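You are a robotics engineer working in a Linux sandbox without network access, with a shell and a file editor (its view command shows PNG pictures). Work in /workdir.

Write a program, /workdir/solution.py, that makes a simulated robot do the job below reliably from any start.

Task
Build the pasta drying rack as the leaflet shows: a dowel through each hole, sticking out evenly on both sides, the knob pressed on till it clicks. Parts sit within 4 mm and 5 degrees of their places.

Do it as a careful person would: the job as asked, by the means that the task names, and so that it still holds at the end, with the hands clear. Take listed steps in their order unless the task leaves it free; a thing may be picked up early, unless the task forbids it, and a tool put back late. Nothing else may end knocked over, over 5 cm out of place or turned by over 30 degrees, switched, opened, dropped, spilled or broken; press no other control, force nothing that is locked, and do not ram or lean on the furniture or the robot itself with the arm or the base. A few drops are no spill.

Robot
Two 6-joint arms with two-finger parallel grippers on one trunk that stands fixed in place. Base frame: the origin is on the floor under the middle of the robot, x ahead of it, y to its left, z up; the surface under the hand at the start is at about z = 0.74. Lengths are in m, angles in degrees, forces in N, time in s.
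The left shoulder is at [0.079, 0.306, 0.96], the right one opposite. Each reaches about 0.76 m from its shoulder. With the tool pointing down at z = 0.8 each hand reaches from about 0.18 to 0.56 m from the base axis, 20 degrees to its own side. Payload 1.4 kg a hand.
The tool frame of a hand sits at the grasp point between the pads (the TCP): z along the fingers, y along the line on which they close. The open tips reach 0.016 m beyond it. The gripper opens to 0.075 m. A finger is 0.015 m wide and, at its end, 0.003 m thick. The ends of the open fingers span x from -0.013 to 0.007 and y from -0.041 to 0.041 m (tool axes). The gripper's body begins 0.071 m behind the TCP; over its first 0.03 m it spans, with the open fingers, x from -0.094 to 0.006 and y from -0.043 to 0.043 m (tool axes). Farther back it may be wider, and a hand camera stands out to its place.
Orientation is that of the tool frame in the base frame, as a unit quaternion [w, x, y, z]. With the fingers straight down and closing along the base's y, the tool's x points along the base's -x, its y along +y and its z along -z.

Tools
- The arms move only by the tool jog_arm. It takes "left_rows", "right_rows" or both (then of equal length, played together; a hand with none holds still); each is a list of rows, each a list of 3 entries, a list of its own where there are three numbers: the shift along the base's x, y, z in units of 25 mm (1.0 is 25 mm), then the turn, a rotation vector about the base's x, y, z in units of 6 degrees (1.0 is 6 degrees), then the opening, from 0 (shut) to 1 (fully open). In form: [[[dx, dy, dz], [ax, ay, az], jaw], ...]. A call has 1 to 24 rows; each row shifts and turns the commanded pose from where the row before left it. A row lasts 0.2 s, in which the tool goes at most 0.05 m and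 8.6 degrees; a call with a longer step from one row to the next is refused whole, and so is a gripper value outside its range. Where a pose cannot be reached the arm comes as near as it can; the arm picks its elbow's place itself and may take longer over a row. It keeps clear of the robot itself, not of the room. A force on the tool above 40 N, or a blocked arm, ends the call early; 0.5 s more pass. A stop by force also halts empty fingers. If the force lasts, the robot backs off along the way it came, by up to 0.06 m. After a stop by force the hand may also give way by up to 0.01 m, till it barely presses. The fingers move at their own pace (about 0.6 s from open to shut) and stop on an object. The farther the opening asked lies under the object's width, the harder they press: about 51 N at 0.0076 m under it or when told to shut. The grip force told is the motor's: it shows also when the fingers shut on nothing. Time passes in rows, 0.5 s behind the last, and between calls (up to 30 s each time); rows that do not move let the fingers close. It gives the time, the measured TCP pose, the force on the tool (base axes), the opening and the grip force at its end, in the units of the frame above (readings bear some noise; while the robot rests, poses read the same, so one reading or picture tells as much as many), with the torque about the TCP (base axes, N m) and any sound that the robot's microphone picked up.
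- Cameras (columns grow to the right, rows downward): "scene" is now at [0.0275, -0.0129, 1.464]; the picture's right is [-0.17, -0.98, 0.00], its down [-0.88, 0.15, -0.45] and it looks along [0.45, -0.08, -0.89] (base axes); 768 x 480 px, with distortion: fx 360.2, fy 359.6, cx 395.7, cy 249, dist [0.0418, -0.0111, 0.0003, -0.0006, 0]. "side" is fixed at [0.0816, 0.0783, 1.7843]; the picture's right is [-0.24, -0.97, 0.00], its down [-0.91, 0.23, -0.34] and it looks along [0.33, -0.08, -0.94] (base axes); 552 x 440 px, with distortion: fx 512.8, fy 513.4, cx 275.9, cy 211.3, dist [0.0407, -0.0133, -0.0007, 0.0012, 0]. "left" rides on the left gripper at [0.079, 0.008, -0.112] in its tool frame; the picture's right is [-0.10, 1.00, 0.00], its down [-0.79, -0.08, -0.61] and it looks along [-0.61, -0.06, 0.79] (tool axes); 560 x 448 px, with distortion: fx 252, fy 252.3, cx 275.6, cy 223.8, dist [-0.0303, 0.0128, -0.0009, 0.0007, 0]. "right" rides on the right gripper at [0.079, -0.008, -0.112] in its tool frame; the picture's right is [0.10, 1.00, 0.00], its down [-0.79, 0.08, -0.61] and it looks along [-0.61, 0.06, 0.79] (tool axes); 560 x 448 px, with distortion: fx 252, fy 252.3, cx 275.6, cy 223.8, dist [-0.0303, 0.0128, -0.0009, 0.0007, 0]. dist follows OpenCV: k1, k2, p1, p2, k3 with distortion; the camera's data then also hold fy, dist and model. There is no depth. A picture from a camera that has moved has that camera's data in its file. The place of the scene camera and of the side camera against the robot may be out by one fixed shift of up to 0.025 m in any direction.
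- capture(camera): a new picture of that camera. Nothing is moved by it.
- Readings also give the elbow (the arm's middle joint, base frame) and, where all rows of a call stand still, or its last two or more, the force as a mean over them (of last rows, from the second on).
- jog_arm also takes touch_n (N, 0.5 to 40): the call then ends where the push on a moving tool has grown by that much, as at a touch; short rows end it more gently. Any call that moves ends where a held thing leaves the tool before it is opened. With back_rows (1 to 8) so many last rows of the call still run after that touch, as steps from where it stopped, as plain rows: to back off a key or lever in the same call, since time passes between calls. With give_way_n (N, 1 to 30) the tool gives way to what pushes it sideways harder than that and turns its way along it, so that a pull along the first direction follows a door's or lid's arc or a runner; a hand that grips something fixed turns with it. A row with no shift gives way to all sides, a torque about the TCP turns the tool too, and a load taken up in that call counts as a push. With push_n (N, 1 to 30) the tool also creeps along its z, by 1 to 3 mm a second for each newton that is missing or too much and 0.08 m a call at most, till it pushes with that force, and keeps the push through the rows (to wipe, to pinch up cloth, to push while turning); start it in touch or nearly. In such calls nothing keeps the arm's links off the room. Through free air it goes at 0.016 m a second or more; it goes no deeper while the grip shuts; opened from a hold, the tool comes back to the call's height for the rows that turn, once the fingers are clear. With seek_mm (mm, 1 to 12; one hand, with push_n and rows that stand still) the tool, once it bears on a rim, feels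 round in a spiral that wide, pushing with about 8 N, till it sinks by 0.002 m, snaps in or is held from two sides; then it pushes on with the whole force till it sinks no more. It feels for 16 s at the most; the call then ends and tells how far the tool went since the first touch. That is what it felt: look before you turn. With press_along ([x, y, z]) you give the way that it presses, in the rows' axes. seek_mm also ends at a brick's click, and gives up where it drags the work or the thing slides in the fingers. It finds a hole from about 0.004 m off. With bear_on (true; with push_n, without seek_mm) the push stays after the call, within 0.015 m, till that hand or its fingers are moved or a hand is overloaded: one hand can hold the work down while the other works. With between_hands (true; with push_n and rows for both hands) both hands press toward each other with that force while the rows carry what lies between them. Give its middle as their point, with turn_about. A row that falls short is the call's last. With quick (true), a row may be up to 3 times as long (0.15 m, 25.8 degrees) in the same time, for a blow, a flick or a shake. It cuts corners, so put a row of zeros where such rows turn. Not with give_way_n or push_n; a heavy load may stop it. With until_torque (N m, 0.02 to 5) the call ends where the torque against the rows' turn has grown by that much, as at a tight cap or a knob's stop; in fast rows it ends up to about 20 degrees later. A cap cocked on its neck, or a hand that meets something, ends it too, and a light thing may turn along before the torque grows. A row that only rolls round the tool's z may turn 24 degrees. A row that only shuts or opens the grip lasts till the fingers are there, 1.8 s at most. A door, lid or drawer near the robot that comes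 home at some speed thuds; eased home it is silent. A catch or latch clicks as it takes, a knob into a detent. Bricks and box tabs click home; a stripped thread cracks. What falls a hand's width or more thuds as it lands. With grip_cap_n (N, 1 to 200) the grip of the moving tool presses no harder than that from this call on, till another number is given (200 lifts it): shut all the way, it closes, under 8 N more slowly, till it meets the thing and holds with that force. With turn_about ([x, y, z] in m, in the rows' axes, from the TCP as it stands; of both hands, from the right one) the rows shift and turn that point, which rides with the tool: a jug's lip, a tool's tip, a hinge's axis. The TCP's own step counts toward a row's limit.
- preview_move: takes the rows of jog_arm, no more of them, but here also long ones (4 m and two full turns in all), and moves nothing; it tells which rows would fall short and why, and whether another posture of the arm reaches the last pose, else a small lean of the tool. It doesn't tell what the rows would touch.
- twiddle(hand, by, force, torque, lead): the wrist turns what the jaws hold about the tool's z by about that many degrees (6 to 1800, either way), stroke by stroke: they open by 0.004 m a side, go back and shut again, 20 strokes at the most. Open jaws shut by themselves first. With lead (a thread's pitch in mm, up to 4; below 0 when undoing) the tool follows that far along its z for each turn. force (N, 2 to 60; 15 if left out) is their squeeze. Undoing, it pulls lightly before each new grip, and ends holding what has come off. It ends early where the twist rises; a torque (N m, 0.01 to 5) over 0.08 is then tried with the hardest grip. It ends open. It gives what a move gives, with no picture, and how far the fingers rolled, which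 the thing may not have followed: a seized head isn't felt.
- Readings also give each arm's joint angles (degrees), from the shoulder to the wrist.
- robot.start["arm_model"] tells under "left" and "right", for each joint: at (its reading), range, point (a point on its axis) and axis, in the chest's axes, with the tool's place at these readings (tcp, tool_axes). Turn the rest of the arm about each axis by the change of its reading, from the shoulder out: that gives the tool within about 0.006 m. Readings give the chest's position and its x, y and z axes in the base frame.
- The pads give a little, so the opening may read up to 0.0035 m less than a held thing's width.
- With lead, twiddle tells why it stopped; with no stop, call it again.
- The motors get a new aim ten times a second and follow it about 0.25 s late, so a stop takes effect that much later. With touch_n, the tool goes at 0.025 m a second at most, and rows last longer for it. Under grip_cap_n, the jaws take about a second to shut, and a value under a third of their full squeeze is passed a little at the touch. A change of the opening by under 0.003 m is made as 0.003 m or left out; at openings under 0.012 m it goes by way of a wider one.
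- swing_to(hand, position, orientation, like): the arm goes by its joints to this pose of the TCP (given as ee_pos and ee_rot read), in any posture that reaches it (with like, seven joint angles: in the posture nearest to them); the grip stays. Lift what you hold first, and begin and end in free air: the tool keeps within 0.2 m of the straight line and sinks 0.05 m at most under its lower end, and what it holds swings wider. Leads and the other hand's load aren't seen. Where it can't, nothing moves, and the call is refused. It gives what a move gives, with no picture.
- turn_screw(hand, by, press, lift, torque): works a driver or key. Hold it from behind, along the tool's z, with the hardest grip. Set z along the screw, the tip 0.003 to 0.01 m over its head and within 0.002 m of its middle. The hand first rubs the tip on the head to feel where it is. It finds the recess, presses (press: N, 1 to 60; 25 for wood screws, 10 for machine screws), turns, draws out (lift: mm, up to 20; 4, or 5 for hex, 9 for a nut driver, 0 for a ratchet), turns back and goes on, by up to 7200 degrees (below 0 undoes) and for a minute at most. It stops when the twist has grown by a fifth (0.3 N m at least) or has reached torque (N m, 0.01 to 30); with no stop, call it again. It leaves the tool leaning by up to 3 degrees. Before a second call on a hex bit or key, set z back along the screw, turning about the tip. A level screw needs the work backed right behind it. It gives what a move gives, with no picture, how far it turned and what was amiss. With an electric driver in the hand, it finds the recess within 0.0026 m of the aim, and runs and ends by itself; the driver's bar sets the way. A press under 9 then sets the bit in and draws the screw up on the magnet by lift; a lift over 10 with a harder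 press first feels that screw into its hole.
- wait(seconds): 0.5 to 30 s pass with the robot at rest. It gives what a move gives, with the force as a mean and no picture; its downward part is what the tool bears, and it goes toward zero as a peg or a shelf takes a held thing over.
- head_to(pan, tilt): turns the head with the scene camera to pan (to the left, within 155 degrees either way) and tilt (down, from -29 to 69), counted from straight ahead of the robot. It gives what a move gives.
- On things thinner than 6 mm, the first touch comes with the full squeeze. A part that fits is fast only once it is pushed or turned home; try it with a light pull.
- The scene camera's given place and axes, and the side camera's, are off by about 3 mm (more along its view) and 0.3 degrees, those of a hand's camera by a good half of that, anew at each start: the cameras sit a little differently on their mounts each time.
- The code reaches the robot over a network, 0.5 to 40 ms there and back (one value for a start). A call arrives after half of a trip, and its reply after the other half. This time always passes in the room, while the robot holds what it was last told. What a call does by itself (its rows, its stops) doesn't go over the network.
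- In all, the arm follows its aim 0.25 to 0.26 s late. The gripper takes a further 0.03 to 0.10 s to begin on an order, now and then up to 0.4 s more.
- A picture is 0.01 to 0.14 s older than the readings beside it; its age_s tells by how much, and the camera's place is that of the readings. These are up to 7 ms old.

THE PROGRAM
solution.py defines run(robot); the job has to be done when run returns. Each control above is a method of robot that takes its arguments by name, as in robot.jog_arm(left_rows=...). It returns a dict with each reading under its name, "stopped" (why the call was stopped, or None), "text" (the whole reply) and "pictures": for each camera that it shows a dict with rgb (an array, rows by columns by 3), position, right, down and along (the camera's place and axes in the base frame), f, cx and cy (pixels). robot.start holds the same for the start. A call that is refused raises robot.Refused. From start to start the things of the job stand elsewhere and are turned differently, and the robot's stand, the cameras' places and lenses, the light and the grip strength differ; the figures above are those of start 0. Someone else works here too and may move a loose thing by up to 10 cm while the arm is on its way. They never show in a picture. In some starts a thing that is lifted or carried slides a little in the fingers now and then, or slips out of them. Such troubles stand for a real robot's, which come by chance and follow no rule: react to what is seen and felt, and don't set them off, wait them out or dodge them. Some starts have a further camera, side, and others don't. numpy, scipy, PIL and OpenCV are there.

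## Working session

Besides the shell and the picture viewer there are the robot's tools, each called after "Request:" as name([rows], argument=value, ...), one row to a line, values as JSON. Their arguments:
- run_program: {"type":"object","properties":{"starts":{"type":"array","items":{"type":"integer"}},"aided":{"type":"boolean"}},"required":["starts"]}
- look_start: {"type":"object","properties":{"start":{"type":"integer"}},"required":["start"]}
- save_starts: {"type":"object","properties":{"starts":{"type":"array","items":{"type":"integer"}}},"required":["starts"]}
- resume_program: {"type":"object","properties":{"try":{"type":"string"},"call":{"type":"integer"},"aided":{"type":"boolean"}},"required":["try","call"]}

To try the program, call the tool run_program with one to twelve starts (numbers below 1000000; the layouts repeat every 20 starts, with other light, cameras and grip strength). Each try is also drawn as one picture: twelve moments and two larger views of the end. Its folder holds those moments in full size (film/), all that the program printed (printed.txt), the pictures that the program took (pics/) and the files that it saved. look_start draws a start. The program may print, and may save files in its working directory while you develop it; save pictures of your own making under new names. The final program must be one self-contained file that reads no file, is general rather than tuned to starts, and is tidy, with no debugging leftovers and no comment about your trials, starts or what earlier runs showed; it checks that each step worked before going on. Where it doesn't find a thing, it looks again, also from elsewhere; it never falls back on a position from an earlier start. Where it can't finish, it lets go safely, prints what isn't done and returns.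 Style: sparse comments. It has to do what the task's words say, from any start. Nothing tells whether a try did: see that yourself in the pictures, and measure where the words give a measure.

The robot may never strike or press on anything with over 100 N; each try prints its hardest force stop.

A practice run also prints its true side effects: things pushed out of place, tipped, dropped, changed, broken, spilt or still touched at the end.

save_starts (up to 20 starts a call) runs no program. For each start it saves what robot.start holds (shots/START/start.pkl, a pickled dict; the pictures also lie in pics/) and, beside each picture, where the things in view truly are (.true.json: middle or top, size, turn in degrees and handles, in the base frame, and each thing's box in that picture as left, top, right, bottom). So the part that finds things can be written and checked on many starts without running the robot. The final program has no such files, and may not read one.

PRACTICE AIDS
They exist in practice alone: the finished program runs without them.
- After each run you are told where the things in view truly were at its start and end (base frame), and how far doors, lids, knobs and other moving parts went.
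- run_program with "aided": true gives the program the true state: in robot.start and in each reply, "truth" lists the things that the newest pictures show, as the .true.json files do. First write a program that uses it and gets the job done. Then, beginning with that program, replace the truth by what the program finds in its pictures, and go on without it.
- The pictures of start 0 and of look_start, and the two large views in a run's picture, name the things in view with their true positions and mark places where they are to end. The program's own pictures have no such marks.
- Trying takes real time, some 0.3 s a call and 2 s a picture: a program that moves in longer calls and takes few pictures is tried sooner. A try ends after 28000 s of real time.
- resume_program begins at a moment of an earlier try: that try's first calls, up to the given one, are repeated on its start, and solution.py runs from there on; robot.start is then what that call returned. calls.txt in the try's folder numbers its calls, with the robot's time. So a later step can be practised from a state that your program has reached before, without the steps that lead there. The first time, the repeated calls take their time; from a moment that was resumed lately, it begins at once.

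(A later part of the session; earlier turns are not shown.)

```bash
cd /workdir && for d in runs/07[1-4]*; do echo "$(basename $d) $(tail -1 $d/calls.txt) $(cat $d/printed.txt | tr '\n' ' ' | cut -c1-150)"; done; ls runs/084_start80/pics | tail -130 | grep png | tr '\n' ' '; ls -d runs/079* runs/08*; cat dev/hook.py | head -150
```

```text
071_start50 806 1001.0 s wait 
072_start51 986 1287.6 s wait Trying again because the dowels keep shifting. 
072_start52 815 1062.0 s wait 
072_start53 849 1062.8 s wait Trying again because something is in the way of the left hand. 
072_start54 924 1176.7 s wait Trying again because there is no free way for the left arm. 
072_start55 789 979.0 s wait 
073_start56 824 1069.8 s wait 
073_start57 945 1239.1 s wait 
073_start58 851 1040.4 s wait 
073_start59 868 1102.4 s wait 
074_start60 781 956.7 s wait 
074_start61 885 1076.3 s wait 
074_start62 790 1007.6 s wait 
074_start63 1419 1636.9 s wait Trying again because dowel 1 cannot be reached. Trying again because dowel 1 cannot be reached. Trying again because the knob would not go in. Trying 
074_start64 722 898.7 s wait 
074_start65 809 1020.9 s wait 
074_start66 829 1042.0 s wait 
074_start67 824 1066.7 s wait Trying again because dowel 1 cannot be reached. 
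074_start68 786 977.2 s wait 
074_start69 862 1004.0 s wait 
752_left.png 758_right.png 761_right.png 764_right.png 767_right.png 770_right.png 773_right.png 781_left.png 784_left.png 786_left.png 790_left.png 791_scene.png 796_left.png 799_left.png 804_right.png 807_right.png 810_right.png 814_right.png 823_left.png 826_left.png 830_left.png 831_scene.png 836_left.png 839_left.png 845_right.png 848_right.png 854_left.png 857_left.png 862_right.png 865_right.png 873_left.png 876_left.png 878_left.png 882_left.png 883_scene.png 888_left.png 891_left.png 896_right.png 899_right.png 902_right.png 905_right.png 910_left.png 912_left.png 920_right.png 923_right.png 925_right.png 930_right.png 931_scene.png 936_left.png 939_left.png 944_right.png 947_right.png 950_right.png 953_right.png 956_right.png 961_right.png 970_left.png 973_left.png 977_left.png 978_scene.png 985_scene.png 989_right.png 992_right.png 995_right.png 998_right.png runs/079_start3
runs/080_start14
runs/080_start21
runs/080_start5
runs/080_start8
runs/081_start63
runs/082_start31
runs/083_start31
runs/084_start80


# ---- dev hook
import pickle, glob, time, traceback
np.set_printoptions(precision=2, suppress=True, linewidth=170)
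class G: slide = []; fits = 0; rec = []; over = True; track = False; known = []; aided = True; trace = False; n = 0; step = 0; t = 0; truth = []; calls = 0; skip = 0; stop = 999; save = True; verbose = True
def d6(d): return np.r_[d[:3] * 1e3, deg(d[3:])].round(1)
def overlay(v, scale=1.5):
    im = cv2.resize(np.clip(v.rgb, 0, 255).astype(np.uint8), None, fx=scale, fy=scale, interpolation=cv2.INTER_CUBIC)
    for b, o in v.found.items():
        uv = v.project(apply(b.world, o.points))
        for u, h, c in zip(uv, o.hit, o.covered):
            x, y = np.round((u + .5) * scale - .5).astype(int); im[max(y, 0):y + 2, max(x, 0):x + 2] = (0, 255, 0) if h else (0, 120, 255) if c else (255, 0, 255)
    return im
def support(views, body):
    outlines = [v.found[body] for v in views if body in getattr(v, 'found', {})]
    return sum(o.weight @ o.hit for o in outlines), sum(o.weight @ ~o.covered for o in outlines)
_measure, _fit = Outline.measure, Belief.fit
def _m(self, reach): _measure(self, reach); self.view.found[self.body] = self
def _f(self, views, *a, **k):
    for v in views: v.found = {}
    G.fits += 1
    return _fit(self, views, *a, **k)
Outline.measure, Belief.fit = _m, _f
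def nm(rig, b): return HANDLING[b.shape].name[0] + (str(rig.dowels.index(b)) if b in rig.dowels else '')
def log(*a): print('%6.1f' % G.t, *a, flush=True)
STD = ('stops so far', 'time', 'left_', 'right_', 'chest', 'head pan', 'left joints allow', 'right joints allow')
def wrap_method(cls, name):
    def deco(f):
        old = getattr(cls, name)
        setattr(cls, name, lambda self, *a, **k: f(old, self, *a, **k))
    return deco
@wrap_method(Rig, 'call')
def _(old, self, name, **kw):
    r = old(self, name, **kw); G.t = r['time']; G.calls += 1; G.last = r
    odd = [l for l in r['text'].split('\n') if l and not l.startswith(STD)]
    if odd or r['stopped']: log('   !!', [l[:150] for l in odd] or r['stopped'])
    for side in ('left', 'right'):
        if norm(r[side + '_wrist_force']) > 27 and side + '_rows' in kw: log('   force', side, r[side + '_wrist_force'], [f.name for f in traceback.extract_stack() if f.name not in ('_', 'play', 'shift', 'line')][-3:])
    if G.track and name == 'jog_arm':
        G.calls += 1; c = self.robot.capture(camera='scene'); track(self, c.get('truth', []), ' '.join(f.name for f in traceback.extract_stack() if f.name not in ('_', '<lambda>', 'logged', '<module>'))[-60:])
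    return r
@wrap_method(Arm, 'reaches')
def _(old, self, aims):
    G.calls += 1; r = old(self, aims)
    if not r: log('   preview says no', self.side)
    return r
@wrap_method(Rig, 'picture')
def _(old, self, arm=None):
    cap = self.robot.capture
    class R:
        def capture(s, **k):
            r = cap(**k); G.truth = r.get('truth', []); return r
    robot, self.robot = self.robot, R()
    try: v = old(self, arm)
    finally: self.robot = robot
    track(self, G.truth, f'pic {G.n}')
    if G.trace: log('     ', G.n, true_state(G.truth))
    G.calls += 1; v.call = G.calls; v.gain = self.gains[arm.side if arm else 'scene']; v.n = G.n; G.n += 1; v.name = arm.side if arm else 'scene'; v.truth = G.truth
    return v
def track(rig, truth, where):
    for o in truth:
        c = np.array(o['centre']) * 1e3
        if c[2] > 775 and o['name'] != 'leaflet' or not any(w in o['name'] for w in ('rack foot', 'rack post', 'dowel', 'knob', 'leaflet')) or c[1] > 550: continue
        same = [k for k in G.known if k[0] == o['name']]
        k = min(same, key=lambda k: norm(k[1] - c)) if same else None
        many = o['name'] in ('long dowel', 'short peppermint stick') or o['name'] == 'dowel rest' and (k is None or norm(k[1] - c) > 250)
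        if k is None or many and norm(k[1] - c) > 3:
            G.known.append([o['name'], c, o['yaw']])
            if G.t > G.t0 + 15 and k is not None: log('   TRUTH new', o['name'], c, o['yaw'], '@', where)
        elif norm(k[1] - c) > 3 or abs((k[2] - o['yaw'] + 90) % 180 - 90) > 2.5 and 'knob' not in o['name']:
            log('   TRUTH moved', o['name'], k[1], k[2], '->', c, o['yaw'], '@', where); k[1:] = c, o['yaw']
def dump(v):
    if G.save: cv2.imwrite(f'o{v.n:03d}_{v.name}.jpg', overlay(v)[..., ::-1])
@wrap_method(Rig, 'observe')
def _(old, self, views, bodies, *more):
    before = {b: b.world for b in bodies}; held = {b: b.T for b in bodies if b.parent in [a.hand for a in self.arms]}
    G.fits = 0; r = old(self, views, bodies, *more); fits = G.fits
    if fits > 1 and any(b in self.things for b in bodies):
        with self.belief.supposing(): self.belief.fit(views, [b for b in bodies if b in self.things], self.things, (1.5,))
    for v in views: dump(v)
    errors(self, views, [b for b in bodies if b not in r])
    who = {a.hand: a.side for a in self.arms}; who.update({self.foot: 'f', self.post: 'p', None: None})
    G.rec.append(dict(t=G.t, step=G.step, views=[(v.call, v.name, v.n, v.eye.world, v.beads.astype(np.float32), v.gain, v.truth) for v in views],
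                      things={nm(self, b): (b.world, who[b.parent]) for b in self.things}, hands={a.side: a.T for a in self.arms},
                      bodies=[nm(self, b) for b in bodies if b not in r], where=[f.name for f in traceback.extract_stack() if f.name not in ('_', '<lambda>')][-2:]))
    for b, T in held.items():
        d = gap(inv(T), inv(b.T)); d = gap(b.T @ inv(T), np.eye(4))
        if norm(d[:3]) > .0035 or norm(d[3:]) > rad(2.2): log('   inhand', *[v.n for v in views], nm(self, b), d6(d))
    big = any(norm(gap(b.world, before[b])[:3]) > 0.004 for b in bodies if b is self.foot or b.rides_on(self.foot))
    if G.verbose or r or big and G.step > 6:
        log('  see', f'x{fits}', ' '.join(f'{v.n}{v.name[0]}' for v in views), ' '.join('%s %.0f/%.0f' % (nm(self, b), *support(views, b)) for b in bodies if support(views, b)[1] > 0),
            '| moved', d6(gap(bodies[0].world, before[bodies[0]])) if bodies else '', 'ASTRAY ' + ' '.join(nm(self, b) for b in r) if r else '')
    return r
@wrap_method(Rig, 'find')
def _(old, self, view):
    old(self, view); self.belief.save()
    with self.belief.supposing(): self.belief.fit([view], self.things, self.things) if self.things else 0; dump(view)
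    log('  find', view.n, 'missing', [nm(self, b) for b in self.missing])
@wrap_method(Job, 'pick')
def _(old, self, plan):
    g = np.argmin(abs(HANDLING[plan.body.shape].grasps - plan.grasp).sum((1, 2)))
    log(' pick', nm(self, plan.body), plan.arm.side, 'grasp', g, 'comfort %.0f' % plan.comfort, plan.body.place * 1e3)
    old(self, plan); log(' held width %.4f' % plan.arm.width)
@wrap_method(Job, 'put_down')
def _(old, self, arm, place):
    b = arm.load; log(' put', nm(self, b), place[:3, 3] * 1e3); old(self, arm, place); log(' put off', d6(gap(b.world, place)))
@wrap_method(Job, 'enter')
def _(old, self, plan, host, sights):
    log(' enter', nm(self, plan.body), plan.arm.side, 'comfort %.0f' % plan.comfort, 'way', (host.world @ plan.seat)[:3, :3] @ HANDLING[plan.body.shape].way)
    r = old(self, plan, host, sights); log(' entered', d6(gap(plan.body.world, host.world @ plan.seat))); return r
@wrap_method(Job, 'steer')
def _(old, self, arm, k, w, short, dip):
    x = self.holes[k].world[:3, 0]
    if short < norm(self.offset(k)) - 1e-6: G.slide.append('%.0f(%.1f/%.1f)' % (1e3 * norm(self.offset(k)), -deg(x[2] * np.sign(x @ w)), deg(self.post.world[:3, 2] @ w)))
    return old(self, arm, k, w, short, dip)
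@wrap_method(Arm, 'twist')
def _(old, self, move):
    getattr(G, 'slide', []).append('TW' if norm(move) else 'JAM'); G.twists = getattr(G, 'twists', 0) + 1
    if traceback.extract_stack()[-3].name != 'slide': log('   twist', move * 1e3)
    return old(self, move)
@wrap_method(Job, 'slide')
def _(old, self, arm, k):
    G.slide = []; f = self.foot.world
    try: old(self, arm, k)
    finally: log(' slide', *G.slide, 'foot', d6(gap(self.foot.world, f))[[0, 1, 5]])
@wrap_method(Job, 'regrip')
def _(old, self, k):
    log(' REGRIP', self.offset(k) * 1e3); return old(self, k)
_overshoot = overshoot
def overshoot(views, body, others):
    d = _overshoot(views, body, others)
    if d: log('   slid', *[v.n for v in views], HANDLING[body.shape].name, '%.0f' % (d * 1e3))
    return d if G.over or body.parent is None and abs(d) > 0.007 else 0
def errors(rig, views, bodies):
    truth = {(o['name'], *o['centre']): o for v in views for o in v.truth}.values(); out = []
    def err(b):
        c = apply(b.world, {FOOT: .015 * Z, POST: .141 * Z}.get(b.shape, 0 * Z))
        t = [np.array(o['centre']) for o in truth if o['name'] == {FOOT: 'rack foot', POST: 'rack post', KNOB: 'red knob', DOWEL: 'long dowel'}[b.shape]]
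        return min((c - p for p in t), key=norm) if t else None
    for b in bodies:
        if b not in rig.things or b.parent is None and len(bodies) > 3 or err(b) is None: continue
        e = err(b); ref = rig.foot if b is rig.post else rig.post
        if ref in bodies and ref is not b and b is not rig.foot and err(ref) is not None: e = e - err(ref); lim = .0032
        else: lim = .03
        if norm(e) > lim: out.append('%s %s' % (nm(rig, b), (e @ b.world[:3, :3] * 1e3).round(0)))
    if out: log('   ERR', *[v.n for v in views], *out)
def true_state(truth):
    post = [o for o in truth if o['name'] == 'rack post']
    if not post: return ''
```

```bash
cd /workdir && ls runs/084_start80/pics | grep png | sort -n | awk -F_ '$1>=690' | tr '\n' ' '; echo; sed -n '150,230p' dev/hook.py; diff dev/src_071/f_job.py src/f_job.py | head -120
```

```text
691_left.png 693_left.png 695_left.png 697_left.png 700_left.png 706_right.png 707_scene.png 710_left.png 712_left.png 714_left.png 717_left.png 719_left.png 722_left.png 725_left.png 727_left.png 729_left.png 731_left.png 733_left.png 735_left.png 737_left.png 739_left.png 743_left.png 744_scene.png 749_left.png 752_left.png 758_right.png 761_right.png 764_right.png 767_right.png 770_right.png 773_right.png 781_left.png 784_left.png 786_left.png 790_left.png 791_scene.png 796_left.png 799_left.png 804_right.png 807_right.png 810_right.png 814_right.png 823_left.png 826_left.png 830_left.png 831_scene.png 836_left.png 839_left.png 845_right.png 848_right.png 854_left.png 857_left.png 862_right.png 865_right.png 873_left.png 876_left.png 878_left.png 882_left.png 883_scene.png 888_left.png 891_left.png 896_right.png 899_right.png 902_right.png 905_right.png 910_left.png 912_left.png 920_right.png 923_right.png 925_right.png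 930_right.png 931_scene.png 936_left.png 939_left.png 944_right.png 947_right.png 950_right.png 953_right.png 956_right.png 961_right.png 970_left.png 973_left.png 977_left.png 978_scene.png 985_scene.png 989_right.png 992_right.png 995_right.png 998_right.png 1001_right.png 1004_right.png 1009_right.png 1010_scene.png 1013_right.png 1014_scene.png 1018_left.png 1019_right.png 1021_left.png 1022_right.png 1024_left.png 1025_right.png 1029_left.png 1030_right.png 1032_left.png 1033_right.png 1035_left.png 1036_right.png 1039_left.png 1040_right.png 1051_left.png 1054_left.png 1060_right.png 1063_right.png 
    if not post: return ''
    c = np.array(post[0]['centre']); out = []
    for o in sorted((o for o in truth if o['name'] == 'long dowel' and o['centre'][2] > .8), key=lambda o: o['centre'][2]):
        d = np.array(o['centre']) - c; a = rad(o['yaw']); w = np.array([np.cos(a), np.sin(a), 0]); w *= np.sign(w[0])
        out.append('%d:%.1f' % (round((o['centre'][2] - .832) / .024), 1e3 * d @ w))
    return 'TRUE post %s ' % (c * 1e3) + ' '.join(out)
class Pk(pickle.Pickler):
    def persistent_id(self, o):
        for n in ('FOOT', 'POST', 'DOWEL', 'KNOB'):
            if o is globals()[n]: return n
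        if isinstance(o, type) and globals().get(o.__name__) is o: return o.__name__
        if o is self.robot: return 'robot'
class Up(pickle.Unpickler):
    def persistent_load(self, n): return self.robot if n == 'robot' else globals()[n]
class Stop(Exception): pass
@wrap_method(Job, 'attempt')
def _(old, self, step, *a):
    G.step += 1
    if G.step <= G.skip: return
    def logged(*a):
        try: return step(*a)
        except Trouble as e: log('TROUBLE', str(e)[:70], '@', [f'{f.name}:{f.lineno}' for f in traceback.extract_tb(e.__traceback__) if f.name not in ('_', '<lambda>', 'logged')]); raise
    log('STEP', G.step, step.__name__, *a)
    r = old(self, logged, *a)
    if G.aided and G.step > 7: G.calls += 1; log('  ', true_state(self.robot.capture(camera='scene').get('truth', [])), '| est', *['%.1f' % (-1e3 * norm(self.offset(k)) * np.sign(self.offset(k)[0])) for k in range(8) if self.holes[k]])
    with open(f'ck{G.step}.pkl', 'wb') as f: p = Pk(f); p.robot = self.robot; p.dump((self, G.n, G.calls, G.t))
    log('checkpoint', G.step, 'call', G.calls, 'cpu %.0f' % time.process_time())
    if G.step >= G.stop: raise Stop
    return r
def run(robot):
    if G.skip:
        u = Up(open(glob.glob(f'/workdir/runs/{G.run}*/ck{G.skip}.pkl')[0], 'rb')); u.robot = robot; job, G.n, G.calls, G.t = u.load()
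    else: job = Job(robot)
    G.t0 = G.t
    try: job.build()
    except Trouble as trouble: job.give_up(trouble)
    except Stop: pass
    finally: pickle.dump(G.rec, open('rec.pkl', 'wb'))
# keep the tool's reply short: the log goes to a file
_logf = open('log.txt', 'w')
def log(*a): print('%6.1f' % G.t, *a, file=_logf, flush=True)
5c5,6
< HOVER, STANDOFF, EVEN = 0.05, 0.02, 0.0022
---
> HOVER, STANDOFF = 0.05, 0.02
> EVEN, EVEN_ENOUGH = 0.0022, 0.003  # how far off its middle a dowel may be, at first and after repeated corrections
11a13,15
> KNOB_HANDS = grasps_from_above([0 * X], range(-40, 49, 8), 0.005, range(0, 360, 15))
> KNOB_LEANS = (turn(Z, np.arange(0, 360, 10))[:, None] @ turn(Y, np.r_[0, 10, 70:181:10])).reshape(-1, 3, 3)
> KNOB_LIES = turn(Z, np.arange(0, 360, 15)) @ turn(Y, 79) @ Z  # where its top points when it lies on its side
31c35
<         self.homes, self.spot, self.first, self.clicked = {}, None, self.arms[0], False
---
>         self.homes, self.spot, self.first, self.even, self.clicked = {}, None, self.arms[0], EVEN, False
93c97,99
<         """How well the knob could be fetched from this place with the finished rack a little nearer than that spot."""
---
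>         """How well the knob could be fetched from this place with the finished rack a little off that spot."""
>         worst = 1000 * Obstacles([Body(spot, None, FOOT)]).distance(carried(place, KNOB.beads))
>         worst = worst if worst > 6 else -99
95,96c101
<             self.foot.T, self.knob.T = shift(0.012 * unit((place - spot)[:3, 3] * [1, 1, 0])) @ spot, place
<             self.post.parent, self.post.T = self.foot, SEATED[0]
---
>             self.knob.T, self.post.parent, self.post.T = place, self.foot, SEATED[0]
99,100c104,108
<             room = 1000 * Obstacles([Body(spot, None, FOOT)]).distance(carried(place, KNOB.beads))
<             return min(room, self.plan([self.knob], self.post, CAPPED).comfort) if room > 6 else -99
---
>             for way in turn(Z, [0, 75, -75]) @ unit((place - spot)[:3, 3] * [1, 1, 0]):
>                 if worst > 0:
>                     self.foot.T = shift(0.014 * way) @ spot
>                     worst = min(worst, self.plan([self.knob], self.post, CAPPED).comfort)
>         return worst
130a139
>         knob_was = self.knob.place
131a141
>         self.knob_upset |= self.knob.parent is None and norm(self.knob.place - knob_was) > 0.008
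358,359c368,369
<     def knob_place(self, spot):
<         """A free place near the knob, if possible one from which it can be fetched when the rack stands on that spot."""
---
>     def free_places(self, spot, least):
>         """Places that leave the knob this much room when the foot stands on that spot."""
364c374,378
<         places, best = places[room > 0.018], (0, None)
---
>         return places[room > least]
> 
>     def knob_place(self, spot):
>         """A free place near the knob, if possible one from which it can be fetched when the rack stands on that spot."""
>         places, best = self.free_places(spot, 0.018), (0, None)
491c505
<         """Take hold of the dowel in hole k near its longer end, with the other hand's camera watching."""
---
>         """Take hold of the dowel in hole k near one of its ends, if possible the longer one."""
495c509
<         grasps = (spin(X, np.arange(0, 360, 15))[:, None] @ how.grasps).reshape(-1, 4, 4)
---
>         grasps = (how.turns[:, None, None] @ spin(X, np.arange(0, 360, 15))[:, None] @ how.grasps).reshape(-1, 4, 4)
499c513
<         a, g = np.unravel_index((comfort + 3 * T[:, 0, 2, 2] ** 2).argmax(), comfort.shape)
---
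>         a, g = np.unravel_index((comfort + 3 * T[:, 0, 2, 2] ** 2 + 3 * (grasps[:, 0, 3] < 0) - 99 * (comfort < 0)).argmax(), comfort.shape)
566c580
<             within = max(within, EVEN)
---
>             within = max(within, self.even)
570c584
<         return [k for k, dowel in enumerate(self.holes) if dowel is None or norm(self.offset(k)) > EVEN]
---
>         return [k for k, dowel in enumerate(self.holes) if dowel is None or norm(self.offset(k)) > self.even]
577c591,592
<             if not self.uneven():
---
>             shifted = self.uneven()
>             if not shifted:
579,580c594,596
<             for k in self.uneven():
<                 self.thread(k, 0.8 * EVEN)
---
>             self.even = min(1.08 * self.even, EVEN_ENOUGH)
>             for k in shifted:
>                 self.thread(k, 0.75 * self.even)
582a599,653
>     def knob_lean(self):
>         """Look from several sides how the loose knob lies."""
>         knob, at, misfit, novelty = self.knob, self.knob.place, 0, 1
>         points = at + 0.025 * np.array([X, Y, -X, -Y])
>         arm, Q, eyes = max(((arm, *arm.viewpoints(points, 0.13, 0.22)) for arm in self.arms), key=lambda option: len(option[1]))
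>         knob.T, sides = shift(at), unit(eyes - at)
>         hidden = sum(b.shape.hides(apply(inv(b.world), at), apply(inv(b.world), eyes), 0.008) for b in self.things if b is not knob)
>         arm.other.park()
>         for _ in range(4):
>             k = arm.visit(Q, novelty - 0.3 * hidden - 3 * norm(eyes - at, axis=1))
>             novelty = np.minimum(novelty, norm(sides - sides[k], axis=1))
>             self.confirm([arm], [knob])
>             misfit = misfit + knob_misfit(self.picture(arm), knob, KNOB_LEANS[..., 2], self.things)
>         return KNOB_LEANS[misfit.argmin()]
> 
>     def turn_knob(self, lean):
>         """Put the toppled knob down with the hand leaning another way: upright, or lying so that it can be stood up next."""
>         knob, R = self.knob, KNOB_HANDS[:, :3, :3]
>         places = np.concatenate([shift([knob.place]), self.rng.permutation(self.free_places(self.foot.T, 0.025))[:60]])
>         T = shift(np.outer([0, HOVER], Z)) @ (places @ KNOB_HANDS[:, None])[:, :, None]
>         obstacles = Obstacles([b for b in self.standing if b is not knob] + self.fixtures + self.rests)
>         ease = np.array([arm.comfort(T, obstacles, HANDLING[KNOB].opening) for arm in self.arms])  # by arm, hand pose and place
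>         risk = 60 / np.clip(ease, 0.01, 15)
> 
>         def outcomes(top):
>             """Where the top points and how far it leans, by the hand's pose in taking and in putting down."""
>             after = np.einsum('gi,hji->ghj', top @ R, R)
>             return after, deg(np.arccos(np.clip(after[..., 2], -1, 1)))
> 
>         def prospect(top):
>             held = np.minimum(ease.max(2)[:, None], 20 - outcomes(top)[1]).max(2)
>             return np.clip(np.minimum(ease, held[..., None]).max((0, 1)), -10, 10)
> 
>         puts = [np.full(len(places), 30), *map(prospect, KNOB_LIES)] - 2 * risk[:, :, None]
>         after, leans = outcomes(lean[:, 2])
>         lies = (leans > 20) * (1 + (after @ KNOB_LIES.T).argmax(2))
```

```bash
cd /workdir && python - <<'E'
import cv2, numpy as np, glob, os
def sheet(ims,cols,name,labels):
    h=max(i.shape[0] for i in ims); w=max(i.shape[1] for i in ims); rows=(len(ims)+cols-1)//cols
    W=np.zeros((rows*h,cols*w,3),np.uint8)
    for k,i in enumerate(ims):
        i=i.copy(); cv2.putText(i,labels[k],(4,16),0,.5,(0,0,0),3); cv2.putText(i,labels[k],(4,16),0,.5,(0,255,255),1)
        W[k//cols*h:k//cols*h+i.shape[0],k%cols*w:k%cols*w+i.shape[1]]=i
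    cv2.imwrite(name,W)
fs=sorted([f for f in glob.glob('runs/084_start80/pics/*.png') if 'scene' not in f and 738<=int(os.path.basename(f).split('_')[0])<=930],key=lambda f:int(os.path.basename(f).split('_')[0]))
fs=fs[:40]
sheet([cv2.resize(cv2.imread(f),None,fx=.42,fy=.42,interpolation=cv2.INTER_AREA) for f in fs],8,'v/a.png',[os.path.basename(f)[:-4] for f in fs])
E
```

```text
(no output)
```

View /workdir/v/a.png

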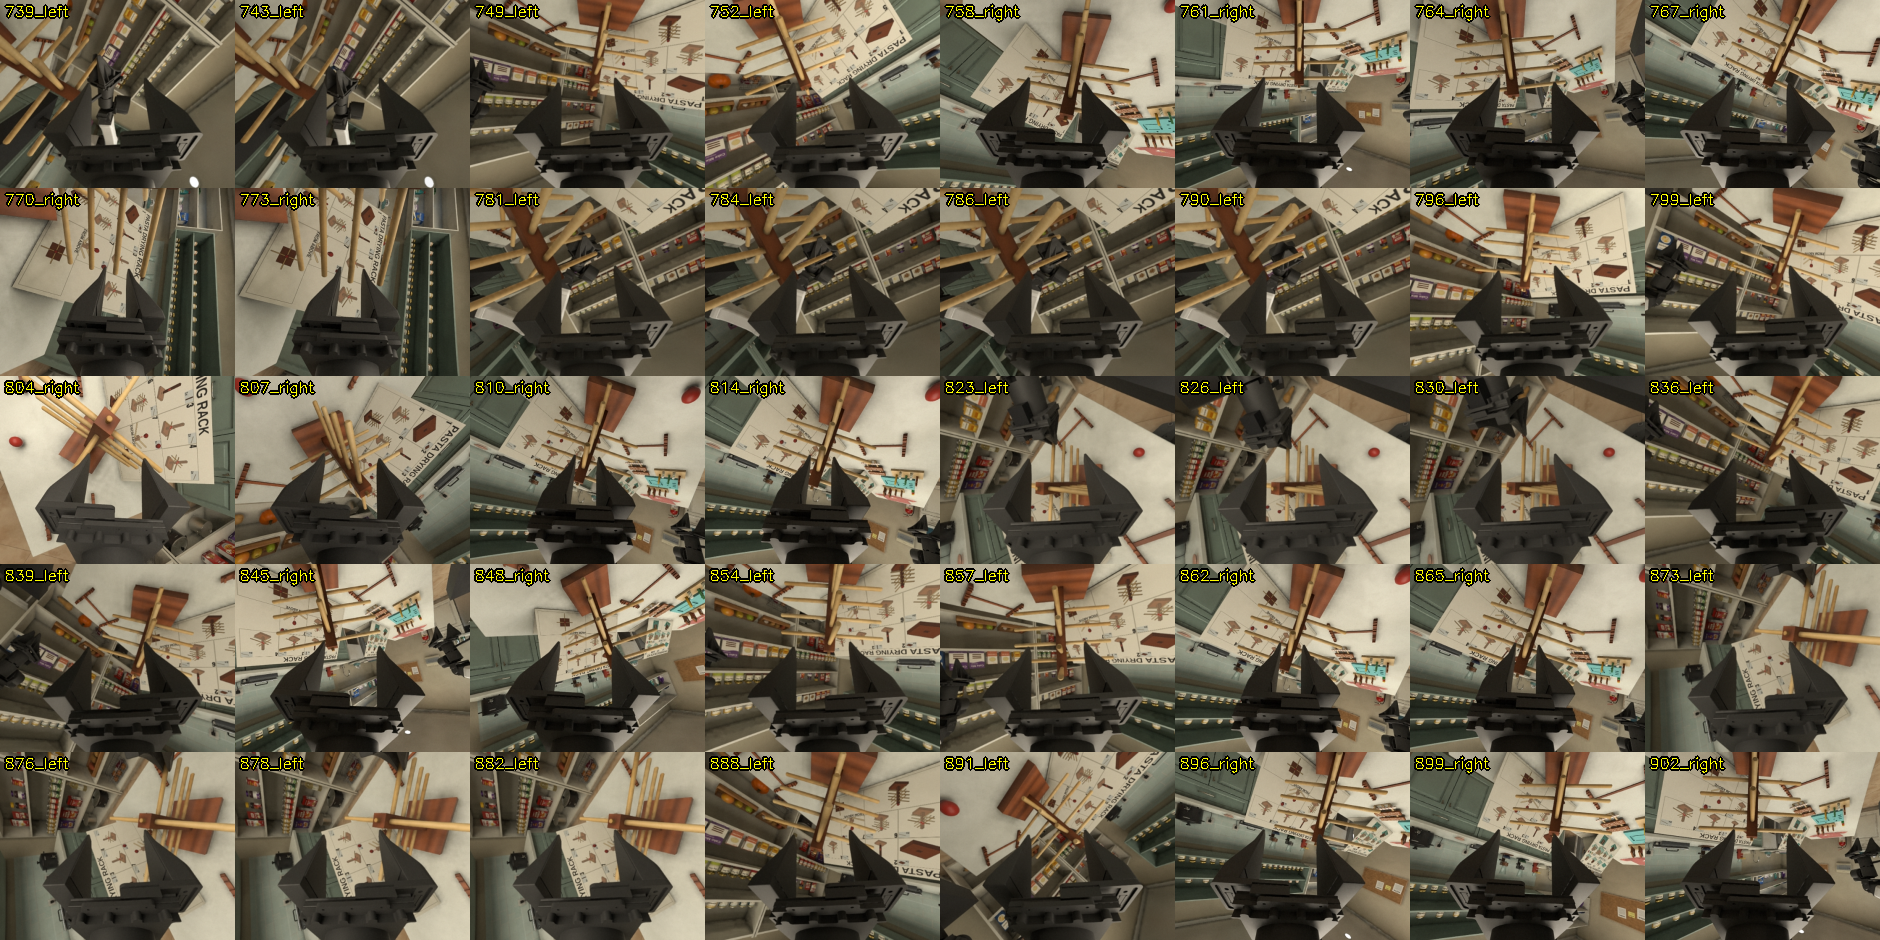

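Request:
run_program(starts=[81,82,83,84,85,86,87,88,89])

```text
start 81: the program ran to its end; ended at 1066 s after 852 calls; force stops 0; side effects: none; picture: runs/085_start81/film.png
truly, at the start (base frame, m): rack foot middle [0.404, -0.09, 0.755], turned -105.0 degrees; rack post middle [0.339, 0.059, 0.754], turned -86.0 degrees; long dowel middle [0.333, 0.248, 0.757], turned 0.0 degrees; long dowel middle [0.333, 0.208, 0.757], turned 0.0 degrees; long dowel middle [0.353, -0.245, 0.757], turned -1.0 degrees; long dowel middle [0.352, -0.285, 0.757], turned -1.0 degrees; long dowel middle [0.333, 0.168, 0.757], turned 0.0 degrees; long dowel middle [0.333, 0.129, 0.757], turned 0.0 degrees; long dowel middle [0.351, -0.325, 0.757], turned -1.0 degrees; long dowel middle [0.351, -0.364, 0.757], turned -1.0 degrees; red knob middle [0.249, -0.128, 0.756], turned -98.0 degrees; dowel rest middle [0.333, 0.188, 0.748], turned -90.0 degrees; dowel rest middle [0.352, -0.304, 0.748], turned -91.0 degrees; leaflet middle [0.634, -0.038, 0.873], turned -92.0 degrees; long peppermint stick middle [0.465, 0.346, 0.758], turned -90.0 degrees
truly, at the end (base frame, m): rack foot middle [0.354, -0.091, 0.755], turned -134.0 degrees; rack post middle [0.354, -0.091, 0.889], turned -133.0 degrees; long dowel middle [0.355, -0.089, 0.976], turned 46.0 degrees; long dowel middle [0.355, -0.089, 0.928], turned 46.0 degrees; long dowel middle [0.354, -0.09, 0.856], turned -44.0 degrees; long dowel middle [0.354, -0.09, 0.904], turned -43.0 degrees; long dowel middle [0.355, -0.09, 0.88], turned 47.0 degrees; long dowel middle [0.354, -0.091, 0.832], turned 46.0 degrees; long dowel middle [0.355, -0.091, 0.952], turned -43.0 degrees; long dowel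 middle [0.353, -0.089, 1.0], turned -43.0 degrees; red knob middle [0.354, -0.091, 1.036], turned -37.0 degrees; gingerbread man middle [0.245, 0.518, 0.778], turned -90.0 degrees; short peppermint stick middle [0.27, 0.462, 0.769], turned -90.0 degrees; fir tree cookie middle [0.295, 0.518, 0.779], turned -90.0 degrees; short peppermint stick middle [0.32, 0.462, 0.769], turned -90.0 degrees; surfboard cookie middle [0.345, 0.518, 0.783], turned -90.0 degrees

start 82: the program ran to its end; ended at 1128 s after 865 calls; force stops 0; side effects: none; picture: runs/085_start82/film.png
truly, at the start (base frame, m): rack foot middle [0.26, -0.149, 0.755], turned -175.0 degrees; rack post middle [0.327, -0.03, 0.754], turned -91.0 degrees; long dowel middle [0.297, 0.177, 0.757], turned -2.0 degrees; long dowel middle [0.295, 0.137, 0.757], turned -2.0 degrees; long dowel middle [0.287, -0.33, 0.757], turned -5.0 degrees; long dowel middle [0.284, -0.37, 0.757], turned -5.0 degrees; long dowel middle [0.293, 0.097, 0.757], turned -2.0 degrees; long dowel middle [0.292, 0.058, 0.757], turned -2.0 degrees; long dowel middle [0.281, -0.41, 0.757], turned -5.0 degrees; long dowel middle [0.278, -0.449, 0.757], turned -5.0 degrees; red knob middle [0.396, -0.23, 0.756], turned 64.0 degrees; dowel rest middle [0.294, 0.118, 0.748], turned -92.0 degrees; dowel rest middle [0.283, -0.389, 0.748], turned -95.0 degrees; long peppermint stick middle [0.415, 0.246, 0.758], turned -90.0 degrees; leaflet middle [0.585, -0.16, 0.873], turned -91.0 degrees; short peppermint stick middle [0.27, 0.362, 0.769], turned -90.0 degrees
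truly, at the end (base frame, m): rack foot middle [0.333, -0.182, 0.755], turned -135.0 degrees; rack post middle [0.333, -0.182, 0.889], turned -135.0 degrees; long dowel middle [0.332, -0.183, 0.976], turned 45.0 degrees; long dowel middle [0.333, -0.182, 0.928], turned 45.0 degrees; long dowel middle [0.333, -0.183, 0.856], turned -45.0 degrees; long dowel middle [0.332, -0.181, 0.904], turned -46.0 degrees; long dowel middle [0.333, -0.182, 0.88], turned 44.0 degrees; long dowel middle [0.332, -0.183, 0.831], turned 44.0 degrees; long dowel middle [0.333, -0.182, 0.952], turned -45.0 degrees; long dowel middle [0.332, -0.181, 1.0], turned -45.0 degrees; red knob middle [0.333, -0.182, 1.036], turned -71.0 degrees; gingerbread man middle [0.195, 0.418, 0.778], turned -90.0 degrees; fir tree cookie middle [0.245, 0.418, 0.779], turned -90.0 degrees; surfboard cookie middle [0.295, 0.418, 0.783], turned -90.0 degrees; short peppermint stick middle [0.22, 0.362, 0.769], turned -90.0 degrees; cookie rack middle [0.245, 0.4, 0.747], turned -90.0 degrees

start 83: the program ran to its end; ended at 1079 s after 831 calls; force stops 0; side effects: none; picture: runs/085_start83/film.png
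truly, at the start (base frame, m): rack foot middle [0.301, -0.052, 0.755], turned 84.0 degrees; rack post middle [0.351, 0.07, 0.754], turned -90.0 degrees; long dowel middle [0.338, 0.28, 0.757], turned 5.0 degrees; long dowel middle [0.341, 0.24, 0.757], turned 5.0 degrees; long dowel middle [0.323, -0.192, 0.757], turned 10.0 degrees; long dowel middle [0.331, -0.231, 0.757], turned 10.0 degrees; long dowel middle [0.345, 0.2, 0.757], turned 5.0 degrees; long dowel middle [0.349, 0.162, 0.757], turned 5.0 degrees; long dowel middle [0.338, -0.27, 0.757], turned 10.0 degrees; long dowel middle [0.345, -0.309, 0.757], turned 10.0 degrees; red knob middle [0.459, -0.069, 0.756], turned -160.0 degrees; dowel rest middle [0.334, -0.25, 0.748], turned -80.0 degrees; dowel rest middle [0.343, 0.221, 0.748], turned -85.0 degrees; leaflet middle [0.623, -0.073, 0.873], turned -89.0 degrees; long peppermint stick middle [0.465, 0.346, 0.758], turned -90.0 degrees; short peppermint stick middle [0.27, 0.462, 0.769], turned -90.0 degrees
truly, at the end (base frame, m): rack foot middle [0.328, -0.067, 0.755], turned 45.0 degrees; rack post middle [0.328, -0.067, 0.889], turned -135.0 degrees; long dowel middle [0.328, -0.066, 0.976], turned 45.0 degrees; long dowel middle [0.328, -0.067, 0.928], turned 46.0 degrees; long dowel middle [0.328, -0.067, 0.856], turned -43.0 degrees; long dowel middle [0.328, -0.066, 0.904], turned -44.0 degrees; long dowel middle [0.328, -0.067, 0.88], turned 45.0 degrees; long dowel middle [0.328, -0.067, 0.832], turned 45.0 degrees; long dowel middle [0.327, -0.066, 0.952], turned -44.0 degrees; long dowel middle [0.328, -0.067, 1.0], turned -45.0 degrees; red knob middle [0.328, -0.067, 1.036], turned 179.0 degrees; gingerbread man middle [0.245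, 0.518, 0.778], turned -90.0 degrees; short peppermint stick middle [0.27, 0.462, 0.769], turned -90.0 degrees; fir tree cookie middle [0.295, 0.518, 0.779], turned -90.0 degrees; short peppermint stick middle [0.32, 0.462, 0.769], turned -90.0 degrees; surfboard cookie middle [0.345, 0.518, 0.783], turned -90.0 degrees
Trying again because the dowel slipped out of the left hand.

start 84: the program ran to its end; ended at 996 s after 759 calls; force stops 0; side effects: none; picture: runs/085_start84/film.png
truly, at the start (base frame, m): rack foot middle [0.353, -0.006, 0.755], turned -102.0 degrees; rack post middle [0.314, 0.12, 0.754], turned -90.0 degrees; long dowel middle [0.307, 0.329, 0.757], turned 2.0 degrees; long dowel middle [0.308, 0.289, 0.757], turned 2.0 degrees; long dowel middle [0.287, -0.18, 0.757], turned -4.0 degrees; long dowel middle [0.284, -0.22, 0.757], turned -4.0 degrees; long dowel middle [0.309, 0.249, 0.757], turned 2.0 degrees; long dowel middle [0.31, 0.211, 0.757], turned 2.0 degrees; long dowel middle [0.281, -0.259, 0.757], turned -4.0 degrees; long dowel middle [0.278, -0.298, 0.757], turned -4.0 degrees; red knob middle [0.222, -0.118, 0.756], turned 59.0 degrees; dowel rest middle [0.283, -0.239, 0.748], turned -94.0 degrees; dowel rest middle [0.309, 0.27, 0.748], turned -88.0 degrees; leaflet middle [0.583, -0.133, 0.873], turned -92.0 degrees; long peppermint stick middle [0.415, 0.396, 0.758], turned -90.0 degrees; gingerbread roof middle [0.415, 0.481, 0.755], turned -90.0 degrees
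truly, at the end (base frame, m): rack foot middle [0.313, -0.028, 0.755], turned 44.0 degrees; rack post middle [0.313, -0.028, 0.889], turned -136.0 degrees; long dowel middle [0.312, -0.03, 0.976], turned 44.0 degrees; long dowel middle [0.312, -0.03, 0.928], turned 44.0 degrees; long dowel middle [0.313, -0.028, 0.856], turned -45.0 degrees; long dowel middle [0.314, -0.029, 0.904], turned -46.0 degrees; long dowel middle [0.314, -0.028, 0.88], turned 44.0 degrees; long dowel middle [0.312, -0.029, 0.832], turned 44.0 degrees; long dowel middle [0.314, -0.028, 0.952], turned -46.0 degrees; long dowel middle [0.313, -0.028, 1.0], turned -46.0 degrees; red knob middle [0.313, -0.028, 1.036], turned 180.0 degrees; short peppermint stick middle [0.22, 0.512, 0.769], turned -90.0 degrees; short peppermint stick middle [0.27, 0.512, 0.769], turned -90.0 degrees; gingerbread man middle [0.195, 0.568, 0.778], turned -90.0 degrees; fir tree cookie middle [0.245, 0.568, 0.779], turned -90.0 degrees; surfboard cookie middle [0.295, 0.568, 0.783], turned -90.0 degrees
Trying again because the foot slipped out of the left hand.

start 85: the program ran to its end; ended at 1286 s after 969 calls; force stops 0; side effects: none; picture: runs/085_start85/film.png
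truly, at the start (base frame, m): rack foot middle [0.368, -0.112, 0.755], turned -90.0 degrees; rack post middle [0.298, 0.03, 0.754], turned -91.0 degrees; long dowel middle [0.269, 0.208, 0.757], turned 5.0 degrees; long dowel middle [0.272, 0.168, 0.757], turned 5.0 degrees; long dowel middle [0.319, -0.316, 0.757], turned -1.0 degrees; long dowel middle [0.319, -0.356, 0.757], turned -1.0 degrees; long dowel middle [0.276, 0.128, 0.757], turned 5.0 degrees; long dowel middle [0.28, 0.089, 0.757], turned 5.0 degrees; long dowel middle [0.318, -0.396, 0.757], turned -1.0 degrees; long dowel middle [0.317, -0.435, 0.757], turned -1.0 degrees; red knob middle [0.269, -0.143, 0.756], turned 103.0 degrees; dowel rest middle [0.318, -0.375, 0.748], turned -91.0 degrees; dowel rest middle [0.274, 0.148, 0.748], turned -85.0 degrees; leaflet middle [0.581, -0.101, 0.873], turned -87.0 degrees; long peppermint stick middle [0.415, 0.296, 0.758], turned -90.0 degrees; gingerbread roof middle [0.415, 0.381, 0.755], turned -90.0 degrees
truly, at the end (base frame, m): rack foot middle [0.292, -0.116, 0.755], turned -135.0 degrees; rack post middle [0.292, -0.116, 0.889], turned -135.0 degrees; long dowel middle [0.292, -0.116, 0.976], turned 45.0 degrees; long dowel middle [0.292, -0.116, 0.928], turned 45.0 degrees; long dowel middle [0.29, -0.115, 0.856], turned -46.0 degrees; long dowel middle [0.291, -0.114, 0.904], turned -45.0 degrees; long dowel middle [0.291, -0.117, 0.88], turned 44.0 degrees; long dowel middle [0.292, -0.116, 0.832], turned 44.0 degrees; long dowel middle [0.293, -0.117, 0.952], turned -46.0 degrees; long dowel middle [0.292, -0.116, 1.0], turned -45.0 degrees; red knob middle [0.292, -0.116, 1.036], turned -151.0 degrees; gingerbread man middle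 [0.195, 0.468, 0.778], turned -90.0 degrees; fir tree cookie middle [0.245, 0.468, 0.779], turned -90.0 degrees; surfboard cookie middle [0.295, 0.468, 0.783], turned -90.0 degrees; short peppermint stick middle [0.22, 0.412, 0.769], turned -90.0 degrees; short peppermint stick middle [0.27, 0.412, 0.769], turned -90.0 degrees

start 86: the program ran to its end; ended at 980 s after 770 calls; force stops 0; side effects: none; picture: runs/085_start86/film.png
truly, at the start (base frame, m): rack foot middle [0.382, -0.107, 0.755], turned -85.0 degrees; rack post middle [0.354, 0.026, 0.754], turned -93.0 degrees; long dowel middle [0.359, 0.215, 0.757], turned 3.0 degrees; long dowel middle [0.362, 0.175, 0.757], turned 3.0 degrees; long dowel middle [0.327, -0.285, 0.757], turned -6.0 degrees; long dowel middle [0.323, -0.324, 0.757], turned -6.0 degrees; long dowel middle [0.364, 0.135, 0.757], turned 3.0 degrees; long dowel middle [0.367, 0.096, 0.757], turned 3.0 degrees; long dowel middle [0.319, -0.364, 0.757], turned -6.0 degrees; long dowel middle [0.314, -0.403, 0.757], turned -6.0 degrees; red knob middle [0.259, -0.117, 0.756], turned 31.0 degrees; dowel rest middle [0.321, -0.344, 0.748], turned -96.0 degrees; dowel rest middle [0.363, 0.155, 0.748], turned -87.0 degrees; leaflet middle [0.624, -0.123, 0.873], turned -89.0 degrees; long peppermint stick middle [0.465, 0.296, 0.758], turned -90.0 degrees; short peppermint stick middle [0.27, 0.412, 0.769], turned -90.0 degrees
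truly, at the end (base frame, m): rack foot middle [0.344, -0.124, 0.755], turned -135.0 degrees; rack post middle [0.344, -0.124, 0.889], turned -135.0 degrees; long dowel middle [0.343, -0.124, 0.976], turned 45.0 degrees; long dowel middle [0.343, -0.125, 0.928], turned 44.0 degrees; long dowel middle [0.345, -0.125, 0.856], turned -46.0 degrees; long dowel middle [0.343, -0.124, 0.904], turned -46.0 degrees; long dowel middle [0.343, -0.124, 0.88], turned 44.0 degrees; long dowel middle [0.343, -0.124, 0.832], turned 43.0 degrees; long dowel middle [0.345, -0.125, 0.952], turned -45.0 degrees; long dowel middle [0.344, -0.123, 1.0], turned -46.0 degrees; red knob middle [0.344, -0.124, 1.036], turned -88.0 degrees; gingerbread man middle [0.245, 0.468, 0.778], turned -90.0 degrees; fir tree cookie middle [0.295, 0.468, 0.779], turned -90.0 degrees; short peppermint stick middle [0.27, 0.412, 0.769], turned -90.0 degrees; surfboard cookie middle [0.345, 0.468, 0.783], turned -90.0 degrees; short peppermint stick middle [0.32, 0.412, 0.769], turned -90.0 degrees

start 87: the program ran to its end; ended at 906 s after 721 calls; force stops 0; side effects: none; picture: runs/085_start87/film.png
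truly, at the start (base frame, m): rack foot middle [0.282, -0.006, 0.755], turned -84.0 degrees; rack post middle [0.298, 0.127, 0.754], turned -93.0 degrees; long dowel middle [0.272, 0.334, 0.757], turned 4.0 degrees; long dowel middle [0.275, 0.294, 0.757], turned 4.0 degrees; long dowel middle [0.322, -0.209, 0.757], turned 5.0 degrees; long dowel middle [0.325, -0.249, 0.757], turned 5.0 degrees; long dowel middle [0.279, 0.254, 0.757], turned 4.0 degrees; long dowel middle [0.282, 0.215, 0.757], turned 4.0 degrees; long dowel middle [0.328, -0.289, 0.757], turned 5.0 degrees; long dowel middle [0.331, -0.328, 0.757], turned 5.0 degrees; red knob middle [0.326, -0.149, 0.756], turned -175.0 degrees; dowel rest middle [0.326, -0.268, 0.748], turned -85.0 degrees; dowel rest middle [0.277, 0.275, 0.748], turned -86.0 degrees; leaflet middle [0.579, 0.044, 0.873], turned -93.0 degrees; long peppermint stick middle [0.415, 0.396, 0.758], turned -90.0 degrees
truly, at the end (base frame, m): rack foot middle [0.3, -0.027, 0.755], turned -136.0 degrees; rack post middle [0.3, -0.026, 0.889], turned -136.0 degrees; long dowel middle [0.302, -0.025, 0.976], turned 43.0 degrees; long dowel middle [0.302, -0.025, 0.928], turned 44.0 degrees; long dowel middle [0.3, -0.026, 0.856], turned -45.0 degrees; long dowel middle [0.3, -0.027, 0.904], turned -45.0 degrees; long dowel middle [0.301, -0.026, 0.88], turned 43.0 degrees; long dowel middle [0.299, -0.028, 0.832], turned 43.0 degrees; long dowel middle [0.3, -0.025, 0.952], turned -46.0 degrees; long dowel middle [0.301, -0.027, 1.0], turned -46.0 degrees; red knob middle [0.3, -0.026, 1.036], turned 141.0 degrees; short peppermint stick middle [0.22, 0.512, 0.769], turned -90.0 degrees; short peppermint stick middle [0.27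, 0.512, 0.769], turned -90.0 degrees; gingerbread man middle [0.195, 0.568, 0.778], turned -90.0 degrees; fir tree cookie middle [0.245, 0.568, 0.779], turned -90.0 degrees; surfboard cookie middle [0.295, 0.568, 0.783], turned -90.0 degrees

start 88: the program ran to its end; ended at 1039 s after 806 calls; force stops 0; side effects: none; picture: runs/085_start88/film.png
truly, at the start (base frame, m): rack foot middle [0.44, -0.035, 0.755], turned -89.0 degrees; rack post middle [0.39, 0.114, 0.754], turned -88.0 degrees; long dowel middle [0.384, 0.305, 0.757], turned 6.0 degrees; long dowel middle [0.388, 0.265, 0.757], turned 6.0 degrees; long dowel middle [0.422, -0.185, 0.757], turned -2.0 degrees; long dowel middle [0.421, -0.225, 0.757], turned -2.0 degrees; long dowel middle [0.392, 0.225, 0.757], turned 6.0 degrees; long dowel middle [0.396, 0.187, 0.757], turned 6.0 degrees; long dowel middle [0.42, -0.265, 0.757], turned -2.0 degrees; long dowel middle [0.418, -0.304, 0.757], turned -2.0 degrees; red knob middle [0.336, -0.035, 0.756], turned 110.0 degrees; dowel rest middle [0.42, -0.244, 0.748], turned -92.0 degrees; dowel rest middle [0.39, 0.246, 0.748], turned -84.0 degrees; leaflet middle [0.679, -0.017, 0.873], turned -89.0 degrees
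truly, at the end (base frame, m): rack foot middle [0.397, -0.036, 0.755], turned -136.0 degrees; rack post middle [0.397, -0.036, 0.889], turned -137.0 degrees; long dowel middle [0.398, -0.036, 0.976], turned 43.0 degrees; long dowel middle [0.398, -0.036, 0.928], turned 43.0 degrees; long dowel middle [0.398, -0.036, 0.856], turned -46.0 degrees; long dowel middle [0.398, -0.036, 0.904], turned -46.0 degrees; long dowel middle [0.397, -0.037, 0.88], turned 43.0 degrees; long dowel middle [0.396, -0.037, 0.831], turned 43.0 degrees; long dowel middle [0.397, -0.036, 0.952], turned -46.0 degrees; long dowel middle [0.397, -0.036, 1.0], turned -47.0 degrees; red knob middle [0.397, -0.036, 1.036], turned -174.0 degrees; gingerbread man middle [0.295, 0.568, 0.778], turned -90.0 degrees; short peppermint stick middle [0.32, 0.512, 0.769], turned -90.0 degrees; fir tree cookie middle [0.345, 0.568, 0.779], turned -90.0 degrees; short peppermint stick middle [0.37, 0.512, 0.769], turned -90.0 degrees; cookie rack middle [0.345, 0.55, 0.747], turned -90.0 degrees

start 89: the program ran to its end; ended at 1151 s after 887 calls; force stops 0; side effects: none; picture: runs/085_start89/film.png
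truly, at the start (base frame, m): rack foot middle [0.558, -0.061, 0.755], turned -127.0 degrees; rack post middle [0.493, 0.107, 0.754], turned -95.0 degrees; long dowel middle [0.498, 0.319, 0.757], turned 6.0 degrees; long dowel middle [0.502, 0.279, 0.757], turned 6.0 degrees; long dowel middle [0.483, -0.214, 0.757], turned -5.0 degrees; long dowel middle [0.48, -0.254, 0.757], turned -5.0 degrees; long dowel middle [0.506, 0.239, 0.757], turned 6.0 degrees; long dowel middle [0.511, 0.201, 0.757], turned 6.0 degrees; long dowel middle [0.476, -0.294, 0.757], turned -5.0 degrees; long dowel middle [0.472, -0.332, 0.757], turned -5.0 degrees; red knob middle [0.361, -0.004, 0.756], turned -156.0 degrees; dowel rest middle [0.504, 0.26, 0.748], turned -84.0 degrees; dowel rest middle [0.478, -0.273, 0.748], turned -95.0 degrees
truly, at the end (base frame, m): rack foot middle [0.485, -0.046, 0.755], turned -137.0 degrees; rack post middle [0.485, -0.046, 0.889], turned -137.0 degrees; long dowel middle [0.485, -0.047, 1.0], turned -47.0 degrees; long dowel middle [0.485, -0.047, 0.952], turned -47.0 degrees; long dowel middle [0.486, -0.045, 0.832], turned 44.0 degrees; long dowel middle [0.485, -0.046, 0.88], turned 44.0 degrees; long dowel middle [0.485, -0.045, 0.904], turned -47.0 degrees; long dowel middle [0.486, -0.048, 0.856], turned -46.0 degrees; long dowel middle [0.485, -0.046, 0.928], turned 44.0 degrees; long dowel middle [0.483, -0.047, 0.976], turned 43.0 degrees; red knob middle [0.485, -0.046, 1.036], turned -125.0 degrees; gingerbread man middle [0.395, 0.568, 0.778], turned -90.0 degrees; short peppermint stick middle [0.42, 0.512, 0.769], turned -90.0 degrees; fir tree cookie middle [0.445, 0.568, 0.779], turned -90.0 degrees; short peppermint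 stick middle [0.47, 0.512, 0.769], turned -90.0 degrees; cookie rack middle [0.445, 0.55, 0.747], turned -90.0 degrees
```

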